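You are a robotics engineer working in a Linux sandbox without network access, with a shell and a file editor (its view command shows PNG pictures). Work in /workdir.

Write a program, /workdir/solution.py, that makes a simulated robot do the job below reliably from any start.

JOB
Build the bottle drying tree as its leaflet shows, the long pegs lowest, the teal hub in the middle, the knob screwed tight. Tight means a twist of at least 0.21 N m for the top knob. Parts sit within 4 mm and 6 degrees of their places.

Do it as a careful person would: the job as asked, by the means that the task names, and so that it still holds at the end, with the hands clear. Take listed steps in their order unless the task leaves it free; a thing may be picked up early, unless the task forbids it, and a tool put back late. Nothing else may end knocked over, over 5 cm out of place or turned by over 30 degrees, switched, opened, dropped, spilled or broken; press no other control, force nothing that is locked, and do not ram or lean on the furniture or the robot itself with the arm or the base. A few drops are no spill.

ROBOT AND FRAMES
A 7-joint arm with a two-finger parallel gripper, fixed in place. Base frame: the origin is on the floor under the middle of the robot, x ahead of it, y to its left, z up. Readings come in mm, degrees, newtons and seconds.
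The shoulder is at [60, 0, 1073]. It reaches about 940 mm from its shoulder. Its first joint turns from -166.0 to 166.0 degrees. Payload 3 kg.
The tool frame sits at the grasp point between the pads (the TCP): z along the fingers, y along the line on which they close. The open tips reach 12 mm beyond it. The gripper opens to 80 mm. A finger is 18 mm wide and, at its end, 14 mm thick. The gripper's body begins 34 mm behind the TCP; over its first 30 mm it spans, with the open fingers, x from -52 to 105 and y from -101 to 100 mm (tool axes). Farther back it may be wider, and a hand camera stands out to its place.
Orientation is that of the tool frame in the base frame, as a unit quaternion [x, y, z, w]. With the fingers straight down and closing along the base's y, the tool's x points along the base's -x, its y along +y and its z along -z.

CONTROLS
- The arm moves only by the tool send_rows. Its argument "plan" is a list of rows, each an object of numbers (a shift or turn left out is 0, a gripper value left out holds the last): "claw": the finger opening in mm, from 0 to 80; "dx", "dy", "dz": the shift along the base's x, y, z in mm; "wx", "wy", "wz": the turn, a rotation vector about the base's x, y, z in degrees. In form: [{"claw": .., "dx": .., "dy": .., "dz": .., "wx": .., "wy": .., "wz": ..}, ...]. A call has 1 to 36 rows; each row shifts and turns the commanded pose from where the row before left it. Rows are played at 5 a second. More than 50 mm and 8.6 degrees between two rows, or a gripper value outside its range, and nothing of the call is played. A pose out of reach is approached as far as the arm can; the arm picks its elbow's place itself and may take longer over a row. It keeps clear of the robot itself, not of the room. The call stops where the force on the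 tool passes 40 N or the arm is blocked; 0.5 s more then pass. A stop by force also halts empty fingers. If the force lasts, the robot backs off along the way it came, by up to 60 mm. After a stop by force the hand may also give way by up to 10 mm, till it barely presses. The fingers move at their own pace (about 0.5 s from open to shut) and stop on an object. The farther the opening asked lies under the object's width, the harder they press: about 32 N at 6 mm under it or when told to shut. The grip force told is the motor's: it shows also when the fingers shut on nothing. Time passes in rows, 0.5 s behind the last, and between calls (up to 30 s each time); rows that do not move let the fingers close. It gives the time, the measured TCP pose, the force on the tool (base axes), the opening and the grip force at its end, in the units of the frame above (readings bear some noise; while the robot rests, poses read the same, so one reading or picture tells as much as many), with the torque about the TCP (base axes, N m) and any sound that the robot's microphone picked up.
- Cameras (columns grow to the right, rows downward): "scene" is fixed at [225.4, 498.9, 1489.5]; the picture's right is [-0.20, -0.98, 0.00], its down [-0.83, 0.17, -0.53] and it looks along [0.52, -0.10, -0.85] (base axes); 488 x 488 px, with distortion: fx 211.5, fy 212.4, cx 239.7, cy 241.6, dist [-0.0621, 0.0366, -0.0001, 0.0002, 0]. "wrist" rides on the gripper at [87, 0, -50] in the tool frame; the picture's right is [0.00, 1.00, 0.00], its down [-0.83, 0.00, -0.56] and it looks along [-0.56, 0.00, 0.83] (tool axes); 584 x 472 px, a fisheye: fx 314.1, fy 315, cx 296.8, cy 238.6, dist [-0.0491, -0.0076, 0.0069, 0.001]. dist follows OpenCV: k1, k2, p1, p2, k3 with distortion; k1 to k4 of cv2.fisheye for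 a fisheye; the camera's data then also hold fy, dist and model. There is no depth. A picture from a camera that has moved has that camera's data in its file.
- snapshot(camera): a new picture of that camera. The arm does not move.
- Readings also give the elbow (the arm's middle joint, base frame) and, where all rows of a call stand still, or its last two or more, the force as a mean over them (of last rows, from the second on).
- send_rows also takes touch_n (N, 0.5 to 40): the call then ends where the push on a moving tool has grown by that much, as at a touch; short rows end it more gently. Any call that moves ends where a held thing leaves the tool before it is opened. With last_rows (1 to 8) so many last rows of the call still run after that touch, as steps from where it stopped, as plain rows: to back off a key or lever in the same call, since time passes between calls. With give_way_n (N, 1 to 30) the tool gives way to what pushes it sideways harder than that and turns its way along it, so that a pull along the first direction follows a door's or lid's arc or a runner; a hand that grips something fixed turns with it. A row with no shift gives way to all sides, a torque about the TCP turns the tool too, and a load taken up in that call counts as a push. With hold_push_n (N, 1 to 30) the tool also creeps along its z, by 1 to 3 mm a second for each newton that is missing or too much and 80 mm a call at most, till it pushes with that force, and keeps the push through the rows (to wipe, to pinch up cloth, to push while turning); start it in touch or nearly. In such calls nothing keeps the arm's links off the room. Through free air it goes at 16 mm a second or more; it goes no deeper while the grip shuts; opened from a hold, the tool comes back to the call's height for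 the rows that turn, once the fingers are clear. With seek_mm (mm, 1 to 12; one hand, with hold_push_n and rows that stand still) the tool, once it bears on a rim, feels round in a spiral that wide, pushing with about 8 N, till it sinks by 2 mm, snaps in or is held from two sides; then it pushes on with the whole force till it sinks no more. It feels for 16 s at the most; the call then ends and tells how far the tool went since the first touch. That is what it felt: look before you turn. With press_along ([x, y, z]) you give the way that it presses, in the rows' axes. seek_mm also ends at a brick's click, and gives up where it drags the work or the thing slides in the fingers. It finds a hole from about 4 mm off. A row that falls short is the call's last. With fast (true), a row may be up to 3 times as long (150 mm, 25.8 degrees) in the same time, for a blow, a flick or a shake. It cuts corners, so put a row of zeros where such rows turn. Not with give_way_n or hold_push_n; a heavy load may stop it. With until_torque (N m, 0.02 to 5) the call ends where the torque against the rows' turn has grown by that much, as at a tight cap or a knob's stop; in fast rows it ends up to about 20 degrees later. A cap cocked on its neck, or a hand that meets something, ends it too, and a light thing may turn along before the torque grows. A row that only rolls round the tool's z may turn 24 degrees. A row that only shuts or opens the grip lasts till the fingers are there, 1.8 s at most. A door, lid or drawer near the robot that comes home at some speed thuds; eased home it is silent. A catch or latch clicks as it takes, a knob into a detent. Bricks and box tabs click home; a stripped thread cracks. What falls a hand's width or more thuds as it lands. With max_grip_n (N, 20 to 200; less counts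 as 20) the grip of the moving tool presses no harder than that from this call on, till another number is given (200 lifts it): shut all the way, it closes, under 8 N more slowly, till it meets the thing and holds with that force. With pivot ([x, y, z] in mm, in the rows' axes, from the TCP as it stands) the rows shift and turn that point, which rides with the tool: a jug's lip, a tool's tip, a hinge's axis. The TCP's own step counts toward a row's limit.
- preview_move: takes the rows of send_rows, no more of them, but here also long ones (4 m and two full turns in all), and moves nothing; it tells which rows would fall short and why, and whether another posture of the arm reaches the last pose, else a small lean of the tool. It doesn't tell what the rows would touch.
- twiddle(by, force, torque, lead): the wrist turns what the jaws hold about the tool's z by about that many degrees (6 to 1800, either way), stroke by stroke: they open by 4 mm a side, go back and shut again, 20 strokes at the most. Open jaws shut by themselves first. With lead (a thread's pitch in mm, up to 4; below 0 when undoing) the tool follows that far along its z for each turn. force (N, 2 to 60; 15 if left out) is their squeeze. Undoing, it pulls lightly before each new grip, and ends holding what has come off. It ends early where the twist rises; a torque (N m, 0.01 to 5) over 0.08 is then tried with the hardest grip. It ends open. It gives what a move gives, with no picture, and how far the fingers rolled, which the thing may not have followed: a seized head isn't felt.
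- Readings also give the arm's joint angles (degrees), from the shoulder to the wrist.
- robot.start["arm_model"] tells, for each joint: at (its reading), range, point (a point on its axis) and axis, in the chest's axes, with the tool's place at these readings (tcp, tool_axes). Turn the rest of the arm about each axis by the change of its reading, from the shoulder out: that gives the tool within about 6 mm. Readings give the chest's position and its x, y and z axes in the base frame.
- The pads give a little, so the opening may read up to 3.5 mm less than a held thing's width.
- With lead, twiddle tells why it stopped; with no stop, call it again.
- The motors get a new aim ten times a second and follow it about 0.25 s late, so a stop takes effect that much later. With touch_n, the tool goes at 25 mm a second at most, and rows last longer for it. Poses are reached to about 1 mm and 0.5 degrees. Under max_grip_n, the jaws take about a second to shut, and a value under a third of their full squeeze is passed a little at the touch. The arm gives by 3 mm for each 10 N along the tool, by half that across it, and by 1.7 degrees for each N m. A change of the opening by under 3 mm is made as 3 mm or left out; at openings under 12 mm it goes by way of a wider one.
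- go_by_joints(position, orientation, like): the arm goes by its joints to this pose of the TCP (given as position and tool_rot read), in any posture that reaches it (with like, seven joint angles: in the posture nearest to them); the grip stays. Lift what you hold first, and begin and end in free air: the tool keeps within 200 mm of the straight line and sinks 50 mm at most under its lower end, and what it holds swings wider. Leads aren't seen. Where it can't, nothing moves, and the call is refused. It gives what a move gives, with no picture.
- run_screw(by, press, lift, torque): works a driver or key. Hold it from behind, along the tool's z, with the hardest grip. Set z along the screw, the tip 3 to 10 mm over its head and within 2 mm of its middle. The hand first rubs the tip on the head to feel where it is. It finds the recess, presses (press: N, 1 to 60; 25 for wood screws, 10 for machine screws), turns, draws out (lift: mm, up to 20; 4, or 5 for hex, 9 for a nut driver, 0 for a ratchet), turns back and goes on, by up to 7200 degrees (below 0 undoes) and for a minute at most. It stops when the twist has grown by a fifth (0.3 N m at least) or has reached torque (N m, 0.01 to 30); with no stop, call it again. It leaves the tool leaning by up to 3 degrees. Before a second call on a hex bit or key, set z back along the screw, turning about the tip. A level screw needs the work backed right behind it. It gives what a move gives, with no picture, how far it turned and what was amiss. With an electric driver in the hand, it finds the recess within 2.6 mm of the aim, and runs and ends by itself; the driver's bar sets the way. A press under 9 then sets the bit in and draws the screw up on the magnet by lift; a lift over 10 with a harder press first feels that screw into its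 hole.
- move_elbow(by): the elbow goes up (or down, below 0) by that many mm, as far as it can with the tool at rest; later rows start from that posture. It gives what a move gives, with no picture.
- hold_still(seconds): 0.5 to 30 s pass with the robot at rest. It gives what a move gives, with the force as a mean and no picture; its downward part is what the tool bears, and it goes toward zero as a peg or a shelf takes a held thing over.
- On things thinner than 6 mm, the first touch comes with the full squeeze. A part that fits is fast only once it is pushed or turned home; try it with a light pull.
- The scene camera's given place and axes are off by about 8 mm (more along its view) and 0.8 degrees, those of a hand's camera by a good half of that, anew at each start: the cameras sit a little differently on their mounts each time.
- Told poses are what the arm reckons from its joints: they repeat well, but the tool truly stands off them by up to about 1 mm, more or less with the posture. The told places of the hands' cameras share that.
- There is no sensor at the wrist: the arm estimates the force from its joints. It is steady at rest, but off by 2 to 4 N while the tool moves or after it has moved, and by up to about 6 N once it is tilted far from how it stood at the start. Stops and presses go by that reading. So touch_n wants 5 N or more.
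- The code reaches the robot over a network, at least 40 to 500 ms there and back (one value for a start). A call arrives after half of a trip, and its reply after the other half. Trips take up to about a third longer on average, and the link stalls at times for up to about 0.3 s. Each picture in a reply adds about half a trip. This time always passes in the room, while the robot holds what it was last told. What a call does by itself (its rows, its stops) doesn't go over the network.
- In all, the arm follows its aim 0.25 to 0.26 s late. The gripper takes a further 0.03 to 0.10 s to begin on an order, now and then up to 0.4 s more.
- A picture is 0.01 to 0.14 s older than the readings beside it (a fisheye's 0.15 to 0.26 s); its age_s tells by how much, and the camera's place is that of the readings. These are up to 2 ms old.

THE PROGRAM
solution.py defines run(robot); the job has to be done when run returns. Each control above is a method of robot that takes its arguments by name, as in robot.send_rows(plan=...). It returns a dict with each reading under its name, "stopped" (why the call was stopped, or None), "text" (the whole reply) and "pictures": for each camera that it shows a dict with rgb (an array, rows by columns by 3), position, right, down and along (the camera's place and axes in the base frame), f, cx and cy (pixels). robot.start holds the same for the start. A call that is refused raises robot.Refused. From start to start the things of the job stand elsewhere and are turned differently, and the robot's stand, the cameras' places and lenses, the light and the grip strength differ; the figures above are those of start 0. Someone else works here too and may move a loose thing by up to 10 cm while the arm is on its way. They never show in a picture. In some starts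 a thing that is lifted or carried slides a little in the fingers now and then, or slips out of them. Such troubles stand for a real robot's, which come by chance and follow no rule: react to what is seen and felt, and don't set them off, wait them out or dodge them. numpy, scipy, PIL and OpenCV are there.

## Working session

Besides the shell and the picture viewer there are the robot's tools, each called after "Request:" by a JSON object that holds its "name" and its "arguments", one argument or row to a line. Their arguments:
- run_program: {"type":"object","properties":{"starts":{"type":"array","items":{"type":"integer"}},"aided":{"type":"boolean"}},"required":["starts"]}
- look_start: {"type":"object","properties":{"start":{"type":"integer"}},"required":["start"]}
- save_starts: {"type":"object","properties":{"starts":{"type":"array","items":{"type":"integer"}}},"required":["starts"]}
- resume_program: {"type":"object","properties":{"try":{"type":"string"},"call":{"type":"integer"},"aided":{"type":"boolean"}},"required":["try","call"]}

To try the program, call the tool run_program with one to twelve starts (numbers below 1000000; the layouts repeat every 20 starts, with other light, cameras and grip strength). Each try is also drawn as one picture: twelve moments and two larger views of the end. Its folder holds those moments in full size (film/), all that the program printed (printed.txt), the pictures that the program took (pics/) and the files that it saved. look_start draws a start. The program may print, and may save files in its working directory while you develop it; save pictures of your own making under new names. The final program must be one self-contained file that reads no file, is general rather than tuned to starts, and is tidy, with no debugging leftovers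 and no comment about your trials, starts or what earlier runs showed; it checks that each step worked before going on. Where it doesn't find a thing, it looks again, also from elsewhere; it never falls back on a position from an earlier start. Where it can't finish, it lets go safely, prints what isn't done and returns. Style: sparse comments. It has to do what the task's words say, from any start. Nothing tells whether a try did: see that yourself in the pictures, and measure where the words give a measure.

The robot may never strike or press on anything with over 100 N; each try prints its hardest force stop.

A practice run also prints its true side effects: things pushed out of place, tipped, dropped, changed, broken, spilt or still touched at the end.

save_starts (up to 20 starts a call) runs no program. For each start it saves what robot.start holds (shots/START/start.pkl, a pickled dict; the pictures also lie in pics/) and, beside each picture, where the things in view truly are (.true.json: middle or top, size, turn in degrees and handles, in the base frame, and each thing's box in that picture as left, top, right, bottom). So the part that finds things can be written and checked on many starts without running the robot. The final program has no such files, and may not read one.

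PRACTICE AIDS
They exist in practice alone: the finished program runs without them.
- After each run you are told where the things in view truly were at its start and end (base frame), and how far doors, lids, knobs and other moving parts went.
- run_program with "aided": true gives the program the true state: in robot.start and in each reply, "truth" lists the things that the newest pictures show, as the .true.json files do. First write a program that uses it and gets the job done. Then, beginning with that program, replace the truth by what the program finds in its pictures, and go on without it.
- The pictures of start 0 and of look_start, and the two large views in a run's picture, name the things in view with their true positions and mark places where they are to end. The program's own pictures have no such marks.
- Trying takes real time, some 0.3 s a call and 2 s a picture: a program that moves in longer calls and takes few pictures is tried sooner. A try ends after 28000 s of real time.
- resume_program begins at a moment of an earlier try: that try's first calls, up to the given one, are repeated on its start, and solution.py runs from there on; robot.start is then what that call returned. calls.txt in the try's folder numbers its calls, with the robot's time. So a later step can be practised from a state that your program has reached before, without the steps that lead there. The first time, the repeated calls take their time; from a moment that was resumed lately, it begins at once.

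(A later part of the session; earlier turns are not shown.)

Request:
{"name": "run_program", "arguments": {
  "starts": [96,97,98,99,100,101,102,103,104,109,115,108],
  "aided": true
}}

```text
start 96: the program ran to its end; ended at 809 s after 273 calls; force stops 0; side effects: none; picture: runs/021_start96/film.png
truly, at the start (base frame, mm): long peg middle [223.0, 675.0, 824.0], turned -45.0 degrees; long peg middle [255.0, 643.0, 824.0], turned -45.0 degrees; long peg middle [255.0, 707.0, 824.0], turned -45.0 degrees; long peg middle [286.0, 675.0, 824.0], turned -45.0 degrees; peg hub middle [382.0, 643.0, 788.0], turned -45.0 degrees; short peg middle [583.0, 244.0, 807.0], turned -45.0 degrees; short peg middle [615.0, 212.0, 807.0], turned -45.0 degrees; short peg middle [615.0, 276.0, 807.0], turned -45.0 degrees; short peg middle [647.0, 244.0, 807.0], turned -45.0 degrees; peg hub middle [482.0, 260.0, 788.0], turned -108.0 degrees; short peg middle [647.0, 308.0, 807.0], turned -45.0 degrees; short peg middle [679.0, 276.0, 807.0], turned -45.0 degrees; short peg middle [679.0, 339.0, 807.0], turned -45.0 degrees; short peg middle [711.0, 308.0, 807.0], turned -45.0 degrees; peg hub middle [279.0, 527.0, 788.0], turned -45.0 degrees; top knob middle [625.0, 400.0, 773.0], turned 87.0 degrees
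truly, at the end (base frame, mm): long peg middle [448.0, 459.0, 845.0], turned -94.0 degrees; long peg middle [537.0, 461.0, 845.0], turned -106.0 degrees; long peg middle [446.0, 549.0, 845.0], turned -41.0 degrees; peg hub middle [492.0, 506.0, 914.0], turned -42.0 degrees; short peg middle [456.0, 466.0, 935.0], turned -51.0 degrees; short peg middle [531.0, 470.0, 935.0], turned -45.0 degrees; short peg middle [527.0, 545.0, 935.0], turned 110.0 degrees; short peg middle [452.0, 541.0, 935.0], turned 39.0 degrees; peg hub middle [492.0, 506.0, 862.0], turned -135.0 degrees; short peg middle [492.0, 453.0, 883.0], turned -88.0 degrees; short peg middle [440.0, 506.0, 883.0], turned 53.0 degrees; short peg middle [545.0, 505.0, 883.0], turned 62.0 degrees; short peg middle [492.0, 558.0, 883.0], turned 104.0 degrees; peg hub middle [492.0, 505.0, 810.0], turned -44.0 degrees; top knob middle [492.0, 506.0, 951.0], turned 176.0 degrees; drip dish middle [492.0, 506.0, 857.0], turned -45.0 degrees
The drying tree is built and its knob is tight.

start 97: the program ran to its end; ended at 852 s after 284 calls; force stops 0; side effects: none; picture: runs/021_start97/film.png
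truly, at the start (base frame, mm): long peg middle [258.0, 640.0, 824.0], turned -45.0 degrees; long peg middle [290.0, 608.0, 824.0], turned -45.0 degrees; long peg middle [290.0, 672.0, 824.0], turned -45.0 degrees; long peg middle [321.0, 640.0, 824.0], turned -45.0 degrees; peg hub middle [417.0, 608.0, 788.0], turned -45.0 degrees; short peg middle [619.0, 209.0, 807.0], turned -45.0 degrees; short peg middle [650.0, 177.0, 807.0], turned -45.0 degrees; short peg middle [650.0, 241.0, 807.0], turned -45.0 degrees; short peg middle [682.0, 209.0, 807.0], turned -45.0 degrees; peg hub middle [466.0, 321.0, 788.0], turned 150.0 degrees; short peg middle [682.0, 273.0, 807.0], turned -45.0 degrees; short peg middle [714.0, 241.0, 807.0], turned -45.0 degrees; short peg middle [714.0, 304.0, 807.0], turned -45.0 degrees; short peg middle [746.0, 273.0, 807.0], turned -45.0 degrees; peg hub middle [300.0, 458.0, 788.0], turned 169.0 degrees; top knob middle [680.0, 432.0, 773.0], turned 67.0 degrees
truly, at the end (base frame, mm): long peg middle [482.0, 515.0, 845.0], turned -60.0 degrees; long peg middle [482.0, 426.0, 845.0], turned -73.0 degrees; long peg middle [572.0, 425.0, 845.0], turned -108.0 degrees; peg hub middle [527.0, 471.0, 914.0], turned -46.0 degrees; short peg middle [565.0, 507.0, 935.0], turned -55.0 degrees; short peg middle [525.0, 523.0, 883.0], turned -74.0 degrees; short peg middle [488.0, 434.0, 935.0], turned -74.0 degrees; short peg middle [563.0, 433.0, 935.0], turned -51.0 degrees; peg hub middle [527.0, 471.0, 862.0], turned 137.0 degrees; short peg middle [528.0, 418.0, 883.0], turned -91.0 degrees; short peg middle [490.0, 509.0, 935.0], turned 16.0 degrees; short peg middle [579.0, 472.0, 883.0], turned 83.0 degrees; short peg middle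 [474.0, 469.0, 883.0], turned 42.0 degrees; peg hub middle [527.0, 470.0, 810.0], turned 135.0 degrees; top knob middle [527.0, 470.0, 951.0], turned 27.0 degrees; drip dish middle [527.0, 470.0, 857.0], turned -45.0 degrees
The drying tree is built and its knob is tight.

start 98: the program ran to its end; ended at 761 s after 270 calls; force stops 0; side effects: none; picture: runs/021_start98/film.png
truly, at the start (base frame, mm): long peg middle [187.0, 711.0, 824.0], turned -45.0 degrees; long peg middle [219.0, 679.0, 824.0], turned -45.0 degrees; long peg middle [219.0, 742.0, 824.0], turned -45.0 degrees; long peg middle [251.0, 711.0, 824.0], turned -45.0 degrees; peg hub middle [346.0, 679.0, 788.0], turned -45.0 degrees; short peg middle [548.0, 279.0, 807.0], turned -45.0 degrees; short peg middle [580.0, 247.0, 807.0], turned -45.0 degrees; short peg middle [580.0, 311.0, 807.0], turned -45.0 degrees; short peg middle [612.0, 279.0, 807.0], turned -45.0 degrees; peg hub middle [665.0, 207.0, 788.0], turned -116.0 degrees; short peg middle [612.0, 343.0, 807.0], turned -45.0 degrees; short peg middle [643.0, 311.0, 807.0], turned -45.0 degrees; short peg middle [643.0, 375.0, 807.0], turned -45.0 degrees; short peg middle [675.0, 343.0, 807.0], turned -45.0 degrees; peg hub middle [222.0, 511.0, 788.0], turned 142.0 degrees; top knob middle [618.0, 491.0, 773.0], turned -31.0 degrees
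truly, at the end (base frame, mm): long peg middle [501.0, 586.0, 845.0], turned -36.0 degrees; long peg middle [412.0, 495.0, 845.0], turned -94.0 degrees; long peg middle [411.0, 585.0, 845.0], turned -30.0 degrees; long peg middle [502.0, 496.0, 845.0], turned -100.0 degrees; peg hub middle [456.0, 540.0, 914.0], turned -44.0 degrees; short peg middle [419.0, 503.0, 935.0], turned -53.0 degrees; short peg middle [494.0, 503.0, 935.0], turned -59.0 degrees; short peg middle [493.0, 578.0, 935.0], turned 86.0 degrees; short peg middle [418.0, 577.0, 935.0], turned 54.0 degrees; peg hub middle [456.0, 540.0, 862.0], turned -46.0 degrees; short peg middle [456.0, 488.0, 883.0], turned -86.0 degrees; short peg middle [404.0, 541.0, 883.0], turned 52.0 degrees; short peg middle [457.0, 593.0, 883.0], turned 104.0 degrees; short peg middle [509.0, 540.0, 883.0], turned 165.0 degrees; peg hub middle [457.0, 540.0, 810.0], turned 135.0 degrees; top knob middle [456.0, 540.0, 951.0], turned 4.0 degrees
The drying tree is built and its knob is tight.

start 99: the program ran to its end; ended at 954 s after 313 calls; force stops 0; side effects: none; picture: runs/021_start99/film.png
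truly, at the start (base frame, mm): long peg middle [116.0, 569.0, 824.0], turned -45.0 degrees; long peg middle [148.0, 537.0, 824.0], turned -45.0 degrees; long peg middle [148.0, 601.0, 824.0], turned -45.0 degrees; long peg middle [180.0, 569.0, 824.0], turned -45.0 degrees; peg hub middle [276.0, 538.0, 788.0], turned -45.0 degrees; short peg middle [477.0, 138.0, 807.0], turned -45.0 degrees; short peg middle [509.0, 106.0, 807.0], turned -45.0 degrees; short peg middle [509.0, 170.0, 807.0], turned -45.0 degrees; short peg middle [541.0, 138.0, 807.0], turned -45.0 degrees; peg hub middle [357.0, 154.0, 788.0], turned -33.0 degrees; short peg middle [541.0, 202.0, 807.0], turned -45.0 degrees; short peg middle [573.0, 170.0, 807.0], turned -45.0 degrees; short peg middle [573.0, 234.0, 807.0], turned -45.0 degrees; short peg middle [604.0, 202.0, 807.0], turned -45.0 degrees; peg hub middle [173.0, 421.0, 788.0], turned -45.0 degrees; top knob middle [504.0, 309.0, 773.0], turned -35.0 degrees
truly, at the end (base frame, mm): long peg middle [341.0, 355.0, 845.0], turned -121.0 degrees; long peg middle [340.0, 444.0, 845.0], turned -31.0 degrees; long peg middle [430.0, 445.0, 845.0], turned -17.0 degrees; long peg middle [430.0, 355.0, 845.0], turned -126.0 degrees; peg hub middle [385.0, 400.0, 914.0], turned -45.0 degrees; short peg middle [423.0, 363.0, 935.0], turned -59.0 degrees; short peg middle [348.0, 438.0, 935.0], turned 36.0 degrees; short peg middle [348.0, 363.0, 935.0], turned -54.0 degrees; short peg middle [422.0, 438.0, 935.0], turned 107.0 degrees; peg hub middle [385.0, 400.0, 862.0], turned -45.0 degrees; short peg middle [437.0, 401.0, 883.0], turned -61.0 degrees; short peg middle [385.0, 453.0, 883.0], turned 9.0 degrees; short peg middle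 [385.0, 347.0, 883.0], turned -104.0 degrees; short peg middle [332.0, 400.0, 883.0], turned 63.0 degrees; peg hub middle [385.0, 400.0, 810.0], turned -135.0 degrees; top knob middle [385.0, 400.0, 951.0], turned -120.0 degrees
The drying tree is built and its knob is tight.

start 100: the program ran to its end; ended at 836 s after 282 calls; force stops 0; side effects: none; picture: runs/021_start100/film.png
truly, at the start (base frame, mm): long peg middle [293.0, 675.0, 824.0], turned -45.0 degrees; long peg middle [325.0, 644.0, 824.0], turned -45.0 degrees; long peg middle [325.0, 707.0, 824.0], turned -45.0 degrees; long peg middle [357.0, 675.0, 824.0], turned -45.0 degrees; peg hub middle [452.0, 644.0, 788.0], turned -45.0 degrees; short peg middle [654.0, 244.0, 807.0], turned -45.0 degrees; short peg middle [686.0, 212.0, 807.0], turned -45.0 degrees; short peg middle [686.0, 276.0, 807.0], turned -45.0 degrees; short peg middle [718.0, 244.0, 807.0], turned -45.0 degrees; peg hub middle [413.0, 423.0, 788.0], turned -26.0 degrees; short peg middle [718.0, 308.0, 807.0], turned -45.0 degrees; short peg middle [749.0, 276.0, 807.0], turned -45.0 degrees; short peg middle [749.0, 340.0, 807.0], turned -45.0 degrees; short peg middle [781.0, 308.0, 807.0], turned -45.0 degrees; peg hub middle [350.0, 527.0, 788.0], turned -45.0 degrees; top knob middle [686.0, 413.0, 773.0], turned -54.0 degrees
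truly, at the end (base frame, mm): long peg middle [607.0, 550.0, 845.0], turned -1.0 degrees; long peg middle [517.0, 550.0, 845.0], turned 17.0 degrees; long peg middle [517.0, 461.0, 845.0], turned -121.0 degrees; long peg middle [607.0, 461.0, 845.0], turned -107.0 degrees; peg hub middle [562.0, 506.0, 914.0], turned -45.0 degrees; short peg middle [615.0, 507.0, 883.0], turned -98.0 degrees; short peg middle [561.0, 559.0, 883.0], turned -75.0 degrees; short peg middle [563.0, 453.0, 883.0], turned 10.0 degrees; short peg middle [509.0, 505.0, 883.0], turned 93.0 degrees; peg hub middle [562.0, 506.0, 862.0], turned -44.0 degrees; short peg middle [524.0, 469.0, 935.0], turned 59.0 degrees; short peg middle [599.0, 543.0, 935.0], turned -75.0 degrees; short peg middle [525.0, 543.0, 935.0], turned -1.0 degrees; short peg middle [599.0, 469.0, 935.0], turned -59.0 degrees; peg hub middle [562.0, 506.0, 810.0], turned -45.0 degrees; top knob middle [562.0, 506.0, 951.0], turned -65.0 degrees
The drying tree is built and its knob is tight.

start 101: the program ran to its end; ended at 835 s after 300 calls; force stops 0; side effects: none; picture: runs/021_start101/film.png
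truly, at the start (base frame, mm): long peg middle [152.0, 746.0, 824.0], turned -45.0 degrees; long peg middle [184.0, 714.0, 824.0], turned -45.0 degrees; long peg middle [184.0, 778.0, 824.0], turned -45.0 degrees; long peg middle [216.0, 746.0, 824.0], turned -45.0 degrees; peg hub middle [311.0, 714.0, 788.0], turned -45.0 degrees; short peg middle [513.0, 315.0, 807.0], turned -45.0 degrees; short peg middle [544.0, 283.0, 807.0], turned -45.0 degrees; short peg middle [544.0, 346.0, 807.0], turned -45.0 degrees; short peg middle [576.0, 315.0, 807.0], turned -45.0 degrees; peg hub middle [446.0, 349.0, 788.0], turned -60.0 degrees; short peg middle [576.0, 378.0, 807.0], turned -45.0 degrees; short peg middle [608.0, 346.0, 807.0], turned -45.0 degrees; short peg middle [608.0, 410.0, 807.0], turned -45.0 degrees; short peg middle [640.0, 378.0, 807.0], turned -45.0 degrees; peg hub middle [209.0, 598.0, 788.0], turned -45.0 degrees; top knob middle [544.0, 515.0, 773.0], turned 165.0 degrees
truly, at the end (base frame, mm): long peg middle [465.0, 621.0, 845.0], turned -2.0 degrees; long peg middle [375.0, 532.0, 845.0], turned -85.0 degrees; long peg middle [465.0, 531.0, 845.0], turned -126.0 degrees; long peg middle [376.0, 621.0, 845.0], turned -39.0 degrees; peg hub middle [420.0, 576.0, 914.0], turned -42.0 degrees; short peg middle [385.0, 537.0, 935.0], turned -51.0 degrees; short peg middle [459.0, 541.0, 935.0], turned -41.0 degrees; short peg middle [456.0, 615.0, 935.0], turned 88.0 degrees; short peg middle [381.0, 612.0, 935.0], turned 97.0 degrees; peg hub middle [421.0, 576.0, 862.0], turned -46.0 degrees; short peg middle [420.0, 524.0, 883.0], turned -96.0 degrees; short peg middle [368.0, 577.0, 883.0], turned 39.0 degrees; short peg middle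 [422.0, 629.0, 883.0], turned 103.0 degrees; short peg middle [473.0, 575.0, 883.0], turned 165.0 degrees; peg hub middle [420.0, 576.0, 810.0], turned -45.0 degrees; top knob middle [420.0, 576.0, 951.0], turned 133.0 degrees
The drying tree is built and its knob is tight.

start 102: the program ran to its end; ended at 836 s after 277 calls; force stops 0; side effects: none; picture: runs/021_start102/film.png
truly, at the start (base frame, mm): long peg middle [152.0, 675.0, 824.0], turned -45.0 degrees; long peg middle [184.0, 643.0, 824.0], turned -45.0 degrees; long peg middle [184.0, 707.0, 824.0], turned -45.0 degrees; long peg middle [216.0, 675.0, 824.0], turned -45.0 degrees; peg hub middle [311.0, 643.0, 788.0], turned -45.0 degrees; short peg middle [513.0, 244.0, 807.0], turned -45.0 degrees; short peg middle [544.0, 212.0, 807.0], turned -45.0 degrees; short peg middle [544.0, 276.0, 807.0], turned -45.0 degrees; short peg middle [576.0, 244.0, 807.0], turned -45.0 degrees; peg hub middle [322.0, 359.0, 788.0], turned -140.0 degrees; short peg middle [576.0, 308.0, 807.0], turned -45.0 degrees; short peg middle [608.0, 276.0, 807.0], turned -45.0 degrees; short peg middle [608.0, 339.0, 807.0], turned -45.0 degrees; short peg middle [640.0, 308.0, 807.0], turned -45.0 degrees; peg hub middle [209.0, 527.0, 788.0], turned -45.0 degrees; top knob middle [528.0, 441.0, 773.0], turned 37.0 degrees
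truly, at the end (base frame, mm): long peg middle [464.0, 551.0, 845.0], turned -35.0 degrees; long peg middle [376.0, 460.0, 845.0], turned -94.0 degrees; long peg middle [466.0, 461.0, 845.0], turned -125.0 degrees; long peg middle [375.0, 549.0, 845.0], turned -44.0 degrees; peg hub middle [421.0, 505.0, 914.0], turned -43.0 degrees; short peg middle [385.0, 467.0, 935.0], turned -52.0 degrees; short peg middle [459.0, 470.0, 935.0], turned -54.0 degrees; short peg middle [457.0, 544.0, 935.0], turned 87.0 degrees; short peg middle [382.0, 542.0, 935.0], turned 19.0 degrees; peg hub middle [421.0, 506.0, 862.0], turned -136.0 degrees; short peg middle [474.0, 504.0, 883.0], turned 39.0 degrees; short peg middle [368.0, 507.0, 883.0], turned 51.0 degrees; short peg middle [422.0, 558.0, 883.0], turned 103.0 degrees; short peg middle [420.0, 453.0, 883.0], turned -105.0 degrees; peg hub middle [420.0, 505.0, 810.0], turned -44.0 degrees; top knob middle [421.0, 506.0, 951.0], turned 84.0 degrees
The drying tree is built and its knob is tight.

start 103: the program ran to its end; ended at 850 s after 296 calls; force stops 0; side effects: none; picture: runs/021_start103/film.png
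truly, at the start (base frame, mm): long peg middle [187.0, 569.0, 824.0], turned -45.0 degrees; long peg middle [219.0, 537.0, 824.0], turned -45.0 degrees; long peg middle [219.0, 601.0, 824.0], turned -45.0 degrees; long peg middle [251.0, 569.0, 824.0], turned -45.0 degrees; peg hub middle [346.0, 537.0, 788.0], turned -45.0 degrees; short peg middle [548.0, 138.0, 807.0], turned -45.0 degrees; short peg middle [580.0, 106.0, 807.0], turned -45.0 degrees; short peg middle [580.0, 170.0, 807.0], turned -45.0 degrees; short peg middle [612.0, 138.0, 807.0], turned -45.0 degrees; peg hub middle [306.0, 333.0, 788.0], turned -138.0 degrees; short peg middle [612.0, 202.0, 807.0], turned -45.0 degrees; short peg middle [643.0, 170.0, 807.0], turned -45.0 degrees; short peg middle [643.0, 233.0, 807.0], turned -45.0 degrees; short peg middle [675.0, 202.0, 807.0], turned -45.0 degrees; peg hub middle [244.0, 421.0, 788.0], turned -45.0 degrees; top knob middle [576.0, 293.0, 773.0], turned -45.0 degrees
truly, at the end (base frame, mm): long peg middle [501.0, 354.0, 845.0], turned -127.0 degrees; long peg middle [412.0, 445.0, 845.0], turned -31.0 degrees; long peg middle [502.0, 444.0, 845.0], turned 162.0 degrees; long peg middle [411.0, 355.0, 845.0], turned -50.0 degrees; peg hub middle [455.0, 400.0, 914.0], turned -45.0 degrees; short peg middle [492.0, 362.0, 935.0], turned -43.0 degrees; short peg middle [418.0, 437.0, 935.0], turned 36.0 degrees; short peg middle [418.0, 362.0, 935.0], turned -54.0 degrees; short peg middle [493.0, 437.0, 935.0], turned 126.0 degrees; peg hub middle [455.0, 399.0, 862.0], turned -135.0 degrees; short peg middle [455.0, 452.0, 883.0], turned 0.0 degrees; short peg middle [508.0, 400.0, 883.0], turned 62.0 degrees; short peg middle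 [403.0, 399.0, 883.0], turned 1.0 degrees; short peg middle [455.0, 347.0, 883.0], turned -104.0 degrees; peg hub middle [456.0, 399.0, 810.0], turned -136.0 degrees; top knob middle [456.0, 399.0, 951.0], turned 1.0 degrees
The drying tree is built and its knob is tight.

start 104: the program ran to its end; ended at 832 s after 273 calls; force stops 0; side effects: none; picture: runs/021_start104/film.png
truly, at the start (base frame, mm): long peg middle [222.0, 605.0, 824.0], turned -45.0 degrees; long peg middle [254.0, 573.0, 824.0], turned -45.0 degrees; long peg middle [254.0, 636.0, 824.0], turned -45.0 degrees; long peg middle [286.0, 605.0, 824.0], turned -45.0 degrees; peg hub middle [382.0, 573.0, 788.0], turned -45.0 degrees; short peg middle [583.0, 173.0, 807.0], turned -45.0 degrees; short peg middle [615.0, 142.0, 807.0], turned -45.0 degrees; short peg middle [615.0, 205.0, 807.0], turned -45.0 degrees; short peg middle [647.0, 173.0, 807.0], turned -45.0 degrees; peg hub middle [577.0, 84.0, 788.0], turned -133.0 degrees; short peg middle [647.0, 237.0, 807.0], turned -45.0 degrees; short peg middle [679.0, 205.0, 807.0], turned -45.0 degrees; short peg middle [679.0, 269.0, 807.0], turned -45.0 degrees; short peg middle [711.0, 237.0, 807.0], turned -45.0 degrees; peg hub middle [279.0, 456.0, 788.0], turned -45.0 degrees; top knob middle [648.0, 362.0, 773.0], turned 63.0 degrees
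truly, at the end (base frame, mm): long peg middle [446.0, 479.0, 845.0], turned -30.0 degrees; long peg middle [447.0, 389.0, 845.0], turned -53.0 degrees; long peg middle [537.0, 390.0, 845.0], turned -125.0 degrees; long peg middle [536.0, 480.0, 845.0], turned -149.0 degrees; peg hub middle [491.0, 435.0, 914.0], turned -43.0 degrees; short peg middle [530.0, 399.0, 935.0], turned -48.0 degrees; short peg middle [452.0, 471.0, 935.0], turned 38.0 degrees; short peg middle [455.0, 396.0, 935.0], turned -70.0 degrees; short peg middle [527.0, 474.0, 935.0], turned 88.0 degrees; peg hub middle [491.0, 435.0, 862.0], turned -44.0 degrees; short peg middle [544.0, 436.0, 883.0], turned 52.0 degrees; short peg middle [490.0, 487.0, 883.0], turned 153.0 degrees; short peg middle [492.0, 382.0, 883.0], turned -98.0 degrees; short peg middle [439.0, 434.0, 883.0], turned 49.0 degrees; peg hub middle [491.0, 435.0, 810.0], turned -44.0 degrees; top knob middle [491.0, 435.0, 951.0], turned 69.0 degrees
The drying tree is built and its knob is tight.

start 109: the program ran to its end; ended at 870 s after 316 calls; force stops 0; side effects: none; picture: runs/021_start109/film.png
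truly, at the start (base frame, mm): long peg middle [152.0, 605.0, 824.0], turned -45.0 degrees; long peg middle [184.0, 573.0, 824.0], turned -45.0 degrees; long peg middle [184.0, 636.0, 824.0], turned -45.0 degrees; long peg middle [216.0, 605.0, 824.0], turned -45.0 degrees; peg hub middle [311.0, 573.0, 788.0], turned -45.0 degrees; short peg middle [513.0, 173.0, 807.0], turned -45.0 degrees; short peg middle [544.0, 141.0, 807.0], turned -45.0 degrees; short peg middle [544.0, 205.0, 807.0], turned -45.0 degrees; short peg middle [576.0, 173.0, 807.0], turned -45.0 degrees; peg hub middle [459.0, 235.0, 788.0], turned -115.0 degrees; short peg middle [576.0, 237.0, 807.0], turned -45.0 degrees; short peg middle [608.0, 205.0, 807.0], turned -45.0 degrees; short peg middle [608.0, 269.0, 807.0], turned -45.0 degrees; short peg middle [640.0, 237.0, 807.0], turned -45.0 degrees; peg hub middle [209.0, 456.0, 788.0], turned -45.0 degrees; top knob middle [541.0, 329.0, 773.0], turned -45.0 degrees
truly, at the end (base frame, mm): long peg middle [376.0, 390.0, 845.0], turned -142.0 degrees; long peg middle [375.0, 479.0, 845.0], turned -30.0 degrees; long peg middle [465.0, 480.0, 845.0], turned -17.0 degrees; long peg middle [466.0, 390.0, 845.0], turned -125.0 degrees; peg hub middle [420.0, 435.0, 914.0], turned -44.0 degrees; short peg middle [458.0, 398.0, 935.0], turned -58.0 degrees; short peg middle [382.0, 472.0, 935.0], turned 37.0 degrees; short peg middle [383.0, 397.0, 935.0], turned -53.0 degrees; short peg middle [457.0, 473.0, 935.0], turned 127.0 degrees; peg hub middle [420.0, 435.0, 862.0], turned -135.0 degrees; short peg middle [368.0, 435.0, 883.0], turned 0.0 degrees; short peg middle [473.0, 435.0, 883.0], turned 62.0 degrees; short peg middle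 [420.0, 383.0, 883.0], turned -98.0 degrees; short peg middle [420.0, 488.0, 883.0], turned 130.0 degrees; peg hub middle [421.0, 435.0, 810.0], turned -44.0 degrees; top knob middle [420.0, 435.0, 951.0], turned -19.0 degrees
The drying tree is built and its knob is tight.

start 115: the program ran to its end; ended at 936 s after 285 calls; force stops 0; side effects: none; picture: runs/021_start115/film.png
truly, at the start (base frame, mm): long peg middle [222.0, 746.0, 824.0], turned -45.0 degrees; long peg middle [254.0, 714.0, 824.0], turned -45.0 degrees; long peg middle [254.0, 778.0, 824.0], turned -45.0 degrees; long peg middle [286.0, 746.0, 824.0], turned -45.0 degrees; peg hub middle [382.0, 714.0, 788.0], turned -45.0 degrees; short peg middle [583.0, 315.0, 807.0], turned -45.0 degrees; short peg middle [615.0, 283.0, 807.0], turned -45.0 degrees; short peg middle [615.0, 347.0, 807.0], turned -45.0 degrees; short peg middle [647.0, 315.0, 807.0], turned -45.0 degrees; peg hub middle [479.0, 320.0, 788.0], turned -91.0 degrees; short peg middle [647.0, 379.0, 807.0], turned -45.0 degrees; short peg middle [679.0, 347.0, 807.0], turned -45.0 degrees; short peg middle [679.0, 410.0, 807.0], turned -45.0 degrees; short peg middle [710.0, 379.0, 807.0], turned -45.0 degrees; peg hub middle [251.0, 538.0, 788.0], turned 81.0 degrees; top knob middle [652.0, 499.0, 773.0], turned -71.0 degrees
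truly, at the end (base frame, mm): long peg middle [447.0, 531.0, 845.0], turned -149.0 degrees; long peg middle [536.0, 621.0, 845.0], turned -81.0 degrees; long peg middle [447.0, 620.0, 845.0], turned -47.0 degrees; long peg middle [537.0, 532.0, 845.0], turned -107.0 degrees; peg hub middle [491.0, 577.0, 914.0], turned -45.0 degrees; short peg middle [529.0, 540.0, 935.0], turned 17.0 degrees; short peg middle [494.0, 629.0, 883.0], turned -78.0 degrees; short peg middle [454.0, 614.0, 935.0], turned 73.0 degrees; short peg middle [544.0, 574.0, 883.0], turned -65.0 degrees; peg hub middle [491.0, 577.0, 862.0], turned -137.0 degrees; short peg middle [454.0, 540.0, 935.0], turned -49.0 degrees; short peg middle [529.0, 614.0, 935.0], turned -95.0 degrees; short peg middle [489.0, 524.0, 883.0], turned -96.0 degrees; short peg middle [439.0, 579.0, 883.0], turned 51.0 degrees; peg hub middle [491.0, 576.0, 810.0], turned 45.0 degrees; top knob middle [491.0, 577.0, 951.0], turned -68.0 degrees
The drying tree is built and its knob is tight.

start 108: the program ran to its end; ended at 865 s after 287 calls; force stops 0; side effects: none; picture: runs/021_start108/film.png
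truly, at the start (base frame, mm): long peg middle [258.0, 640.0, 824.0], turned -45.0 degrees; long peg middle [290.0, 608.0, 824.0], turned -45.0 degrees; long peg middle [290.0, 672.0, 824.0], turned -45.0 degrees; long peg middle [322.0, 640.0, 824.0], turned -45.0 degrees; peg hub middle [444.0, 624.0, 788.0], turned -59.0 degrees; short peg middle [619.0, 209.0, 807.0], turned -45.0 degrees; short peg middle [651.0, 177.0, 807.0], turned -45.0 degrees; short peg middle [651.0, 240.0, 807.0], turned -45.0 degrees; short peg middle [682.0, 209.0, 807.0], turned -45.0 degrees; peg hub middle [618.0, 341.0, 788.0], turned -86.0 degrees; short peg middle [682.0, 272.0, 807.0], turned -45.0 degrees; short peg middle [714.0, 240.0, 807.0], turned -45.0 degrees; short peg middle [714.0, 304.0, 807.0], turned -45.0 degrees; short peg middle [746.0, 272.0, 807.0], turned -45.0 degrees; peg hub middle [315.0, 491.0, 788.0], turned -45.0 degrees; top knob middle [676.0, 397.0, 773.0], turned 126.0 degrees
truly, at the end (base frame, mm): long peg middle [572.0, 516.0, 845.0], turned -36.0 degrees; long peg middle [572.0, 426.0, 845.0], turned -107.0 degrees; long peg middle [482.0, 425.0, 845.0], turned -73.0 degrees; long peg middle [482.0, 515.0, 845.0], turned -85.0 degrees; peg hub middle [527.0, 470.0, 914.0], turned -135.0 degrees; short peg middle [564.0, 508.0, 935.0], turned -54.0 degrees; short peg middle [527.0, 523.0, 883.0], turned -76.0 degrees; short peg middle [490.0, 433.0, 935.0], turned -73.0 degrees; short peg middle [564.0, 433.0, 935.0], turned -42.0 degrees; peg hub middle [527.0, 471.0, 862.0], turned -135.0 degrees; short peg middle [527.0, 418.0, 883.0], turned -91.0 degrees; short peg middle [490.0, 508.0, 935.0], turned 17.0 degrees; short peg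 middle [580.0, 471.0, 883.0], turned 62.0 degrees; short peg middle [474.0, 471.0, 883.0], turned 40.0 degrees; peg hub middle [527.0, 471.0, 810.0], turned -45.0 degrees; top knob middle [527.0, 470.0, 951.0], turned 173.0 degrees
The drying tree is built and its knob is tight.
```

```bash
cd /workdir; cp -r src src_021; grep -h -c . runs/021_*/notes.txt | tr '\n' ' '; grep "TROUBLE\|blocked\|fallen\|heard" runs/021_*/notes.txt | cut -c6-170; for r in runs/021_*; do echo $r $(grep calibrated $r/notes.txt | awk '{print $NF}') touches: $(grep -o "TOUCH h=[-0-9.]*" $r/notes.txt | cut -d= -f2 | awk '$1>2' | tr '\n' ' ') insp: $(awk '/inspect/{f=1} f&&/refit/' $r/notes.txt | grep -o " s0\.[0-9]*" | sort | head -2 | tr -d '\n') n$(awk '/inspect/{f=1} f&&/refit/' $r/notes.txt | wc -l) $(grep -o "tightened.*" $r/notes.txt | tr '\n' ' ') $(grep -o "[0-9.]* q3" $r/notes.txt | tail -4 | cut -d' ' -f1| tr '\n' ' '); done
```

```text
185 205 185 198 188 192 199 185 189 191 188 210 021_start103/notes.txt: 753  441 v55 TROUBLE Trouble('the white hub was no longer where it had been')
021_start109/notes.txt: 164  107 v16 TROUBLE Trouble('the knob was no longer where it had been')
021_start109/notes.txt: 430  276 v38 TROUBLE Trouble('the teal hub slipped out of the fingers')
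021_start97/notes.txt: 156  102 v16 TROUBLE Trouble('the knob was no longer where it had been')
021_start99/notes.txt: 171  109 v16 TROUBLE Trouble('the knob was no longer where it had been')
runs/021_start100 0.77 touches: 47.1 7.6 insp: s0.48 s0.52 n12 tightened True 1050.00 960.00 147.00
runs/021_start101 0.78 touches: 100.0 48.2 48.5 51.0 7.6 insp: s0.49 s0.52 n12 tightened False 960.00 970.00 206.00 2.00
runs/021_start102 0.77 touches: 7.4 insp: s0.55 s0.56 n12 tightened True 940.00 960.00 254.00
runs/021_start103 0.75 touches: 7.4 insp: s0.49 s0.53 n12 tightened True 1040.00 950.00 170.00
runs/021_start104 0.77 touches: 7.7 insp: s0.48 s0.49 n12 tightened True 960.00 950.00 234.00
runs/021_start108 0.73 touches: 7.5 insp: s0.51 s0.52 n12 tightened True 1050.00 960.00 140.00
runs/021_start109 0.70 touches: 7.3 insp: s0.47 s0.49 n12 tightened False 950.00 960.00 214.00 17.00
runs/021_start115 0.77 touches: 12.0 7.5 insp: s0.54 s0.54 n12 tightened True 1040.00 970.00 134.00
runs/021_start96 0.78 touches: 7.5 insp: s0.47 s0.51 n12 tightened True 1050.00 980.00 138.00
runs/021_start97 0.78 touches: 7.6 insp: s0.48 s0.55 n12 tightened True 1050.00 960.00 140.00
runs/021_start98 0.70 touches: 47.7 7.3 insp: s0.49 s0.50 n12 tightened True 960.00 960.00 214.00
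runs/021_start99 0.76 touches: 11.6 11.6 12.2 7.5 insp: s0.53 s0.54 n12 tightened True 940.00 960.00 248.00
```

```bash
cd /workdir && ls && cat build.sh && wc -l src/*.py
```

```text
a.txt
b.txt
build.sh
cal.pkl
dev_drop.py
dev_log.py
dev_survey.py
dv.py
ed.py
explore_011.py
fake.py
fit.py
geo.py
lib.py
lib_old.py
m1.py
m2.py
m3.py
mv.py
nt.sh
pics
runs
sheet.py
shots
solution.py
src
src_021
src_old
start0
t1.py
t10.py
t11.py
t12.py
t13.py
t14.py
t15.py
t16.py
t17.py
t18.py
t19.py
t2.py
t20.py
t21.py
t22.py
t23.py
t24.py
t25.py
t26.py
t27.py
t28.py
t29.py
t3.py
t30.py
t31.py
t32.py
t33.py
t34.py
t35.py
t36.py
t37.py
t38.py
t39.py
t4.py
t40.py
t5.py
t6.py
t7.py
t8.py
t9.py
tab.py
w8.py
#!/bin/sh
# build.sh [extra files]: src/*.py -> solution.py (extra files are appended for development only)
cd /workdir && cat src/[a-z]_*.py > lib.py && cat lib.py "$@" > solution.py && python3 -c "import solution"
  170 src/a_base.py
  186 src/b_shapes.py
  164 src/c_vision.py
  192 src/d_arm.py
  258 src/e_finding.py
  196 src/f_planning.py
  498 src/g_job.py
 1664 total
```

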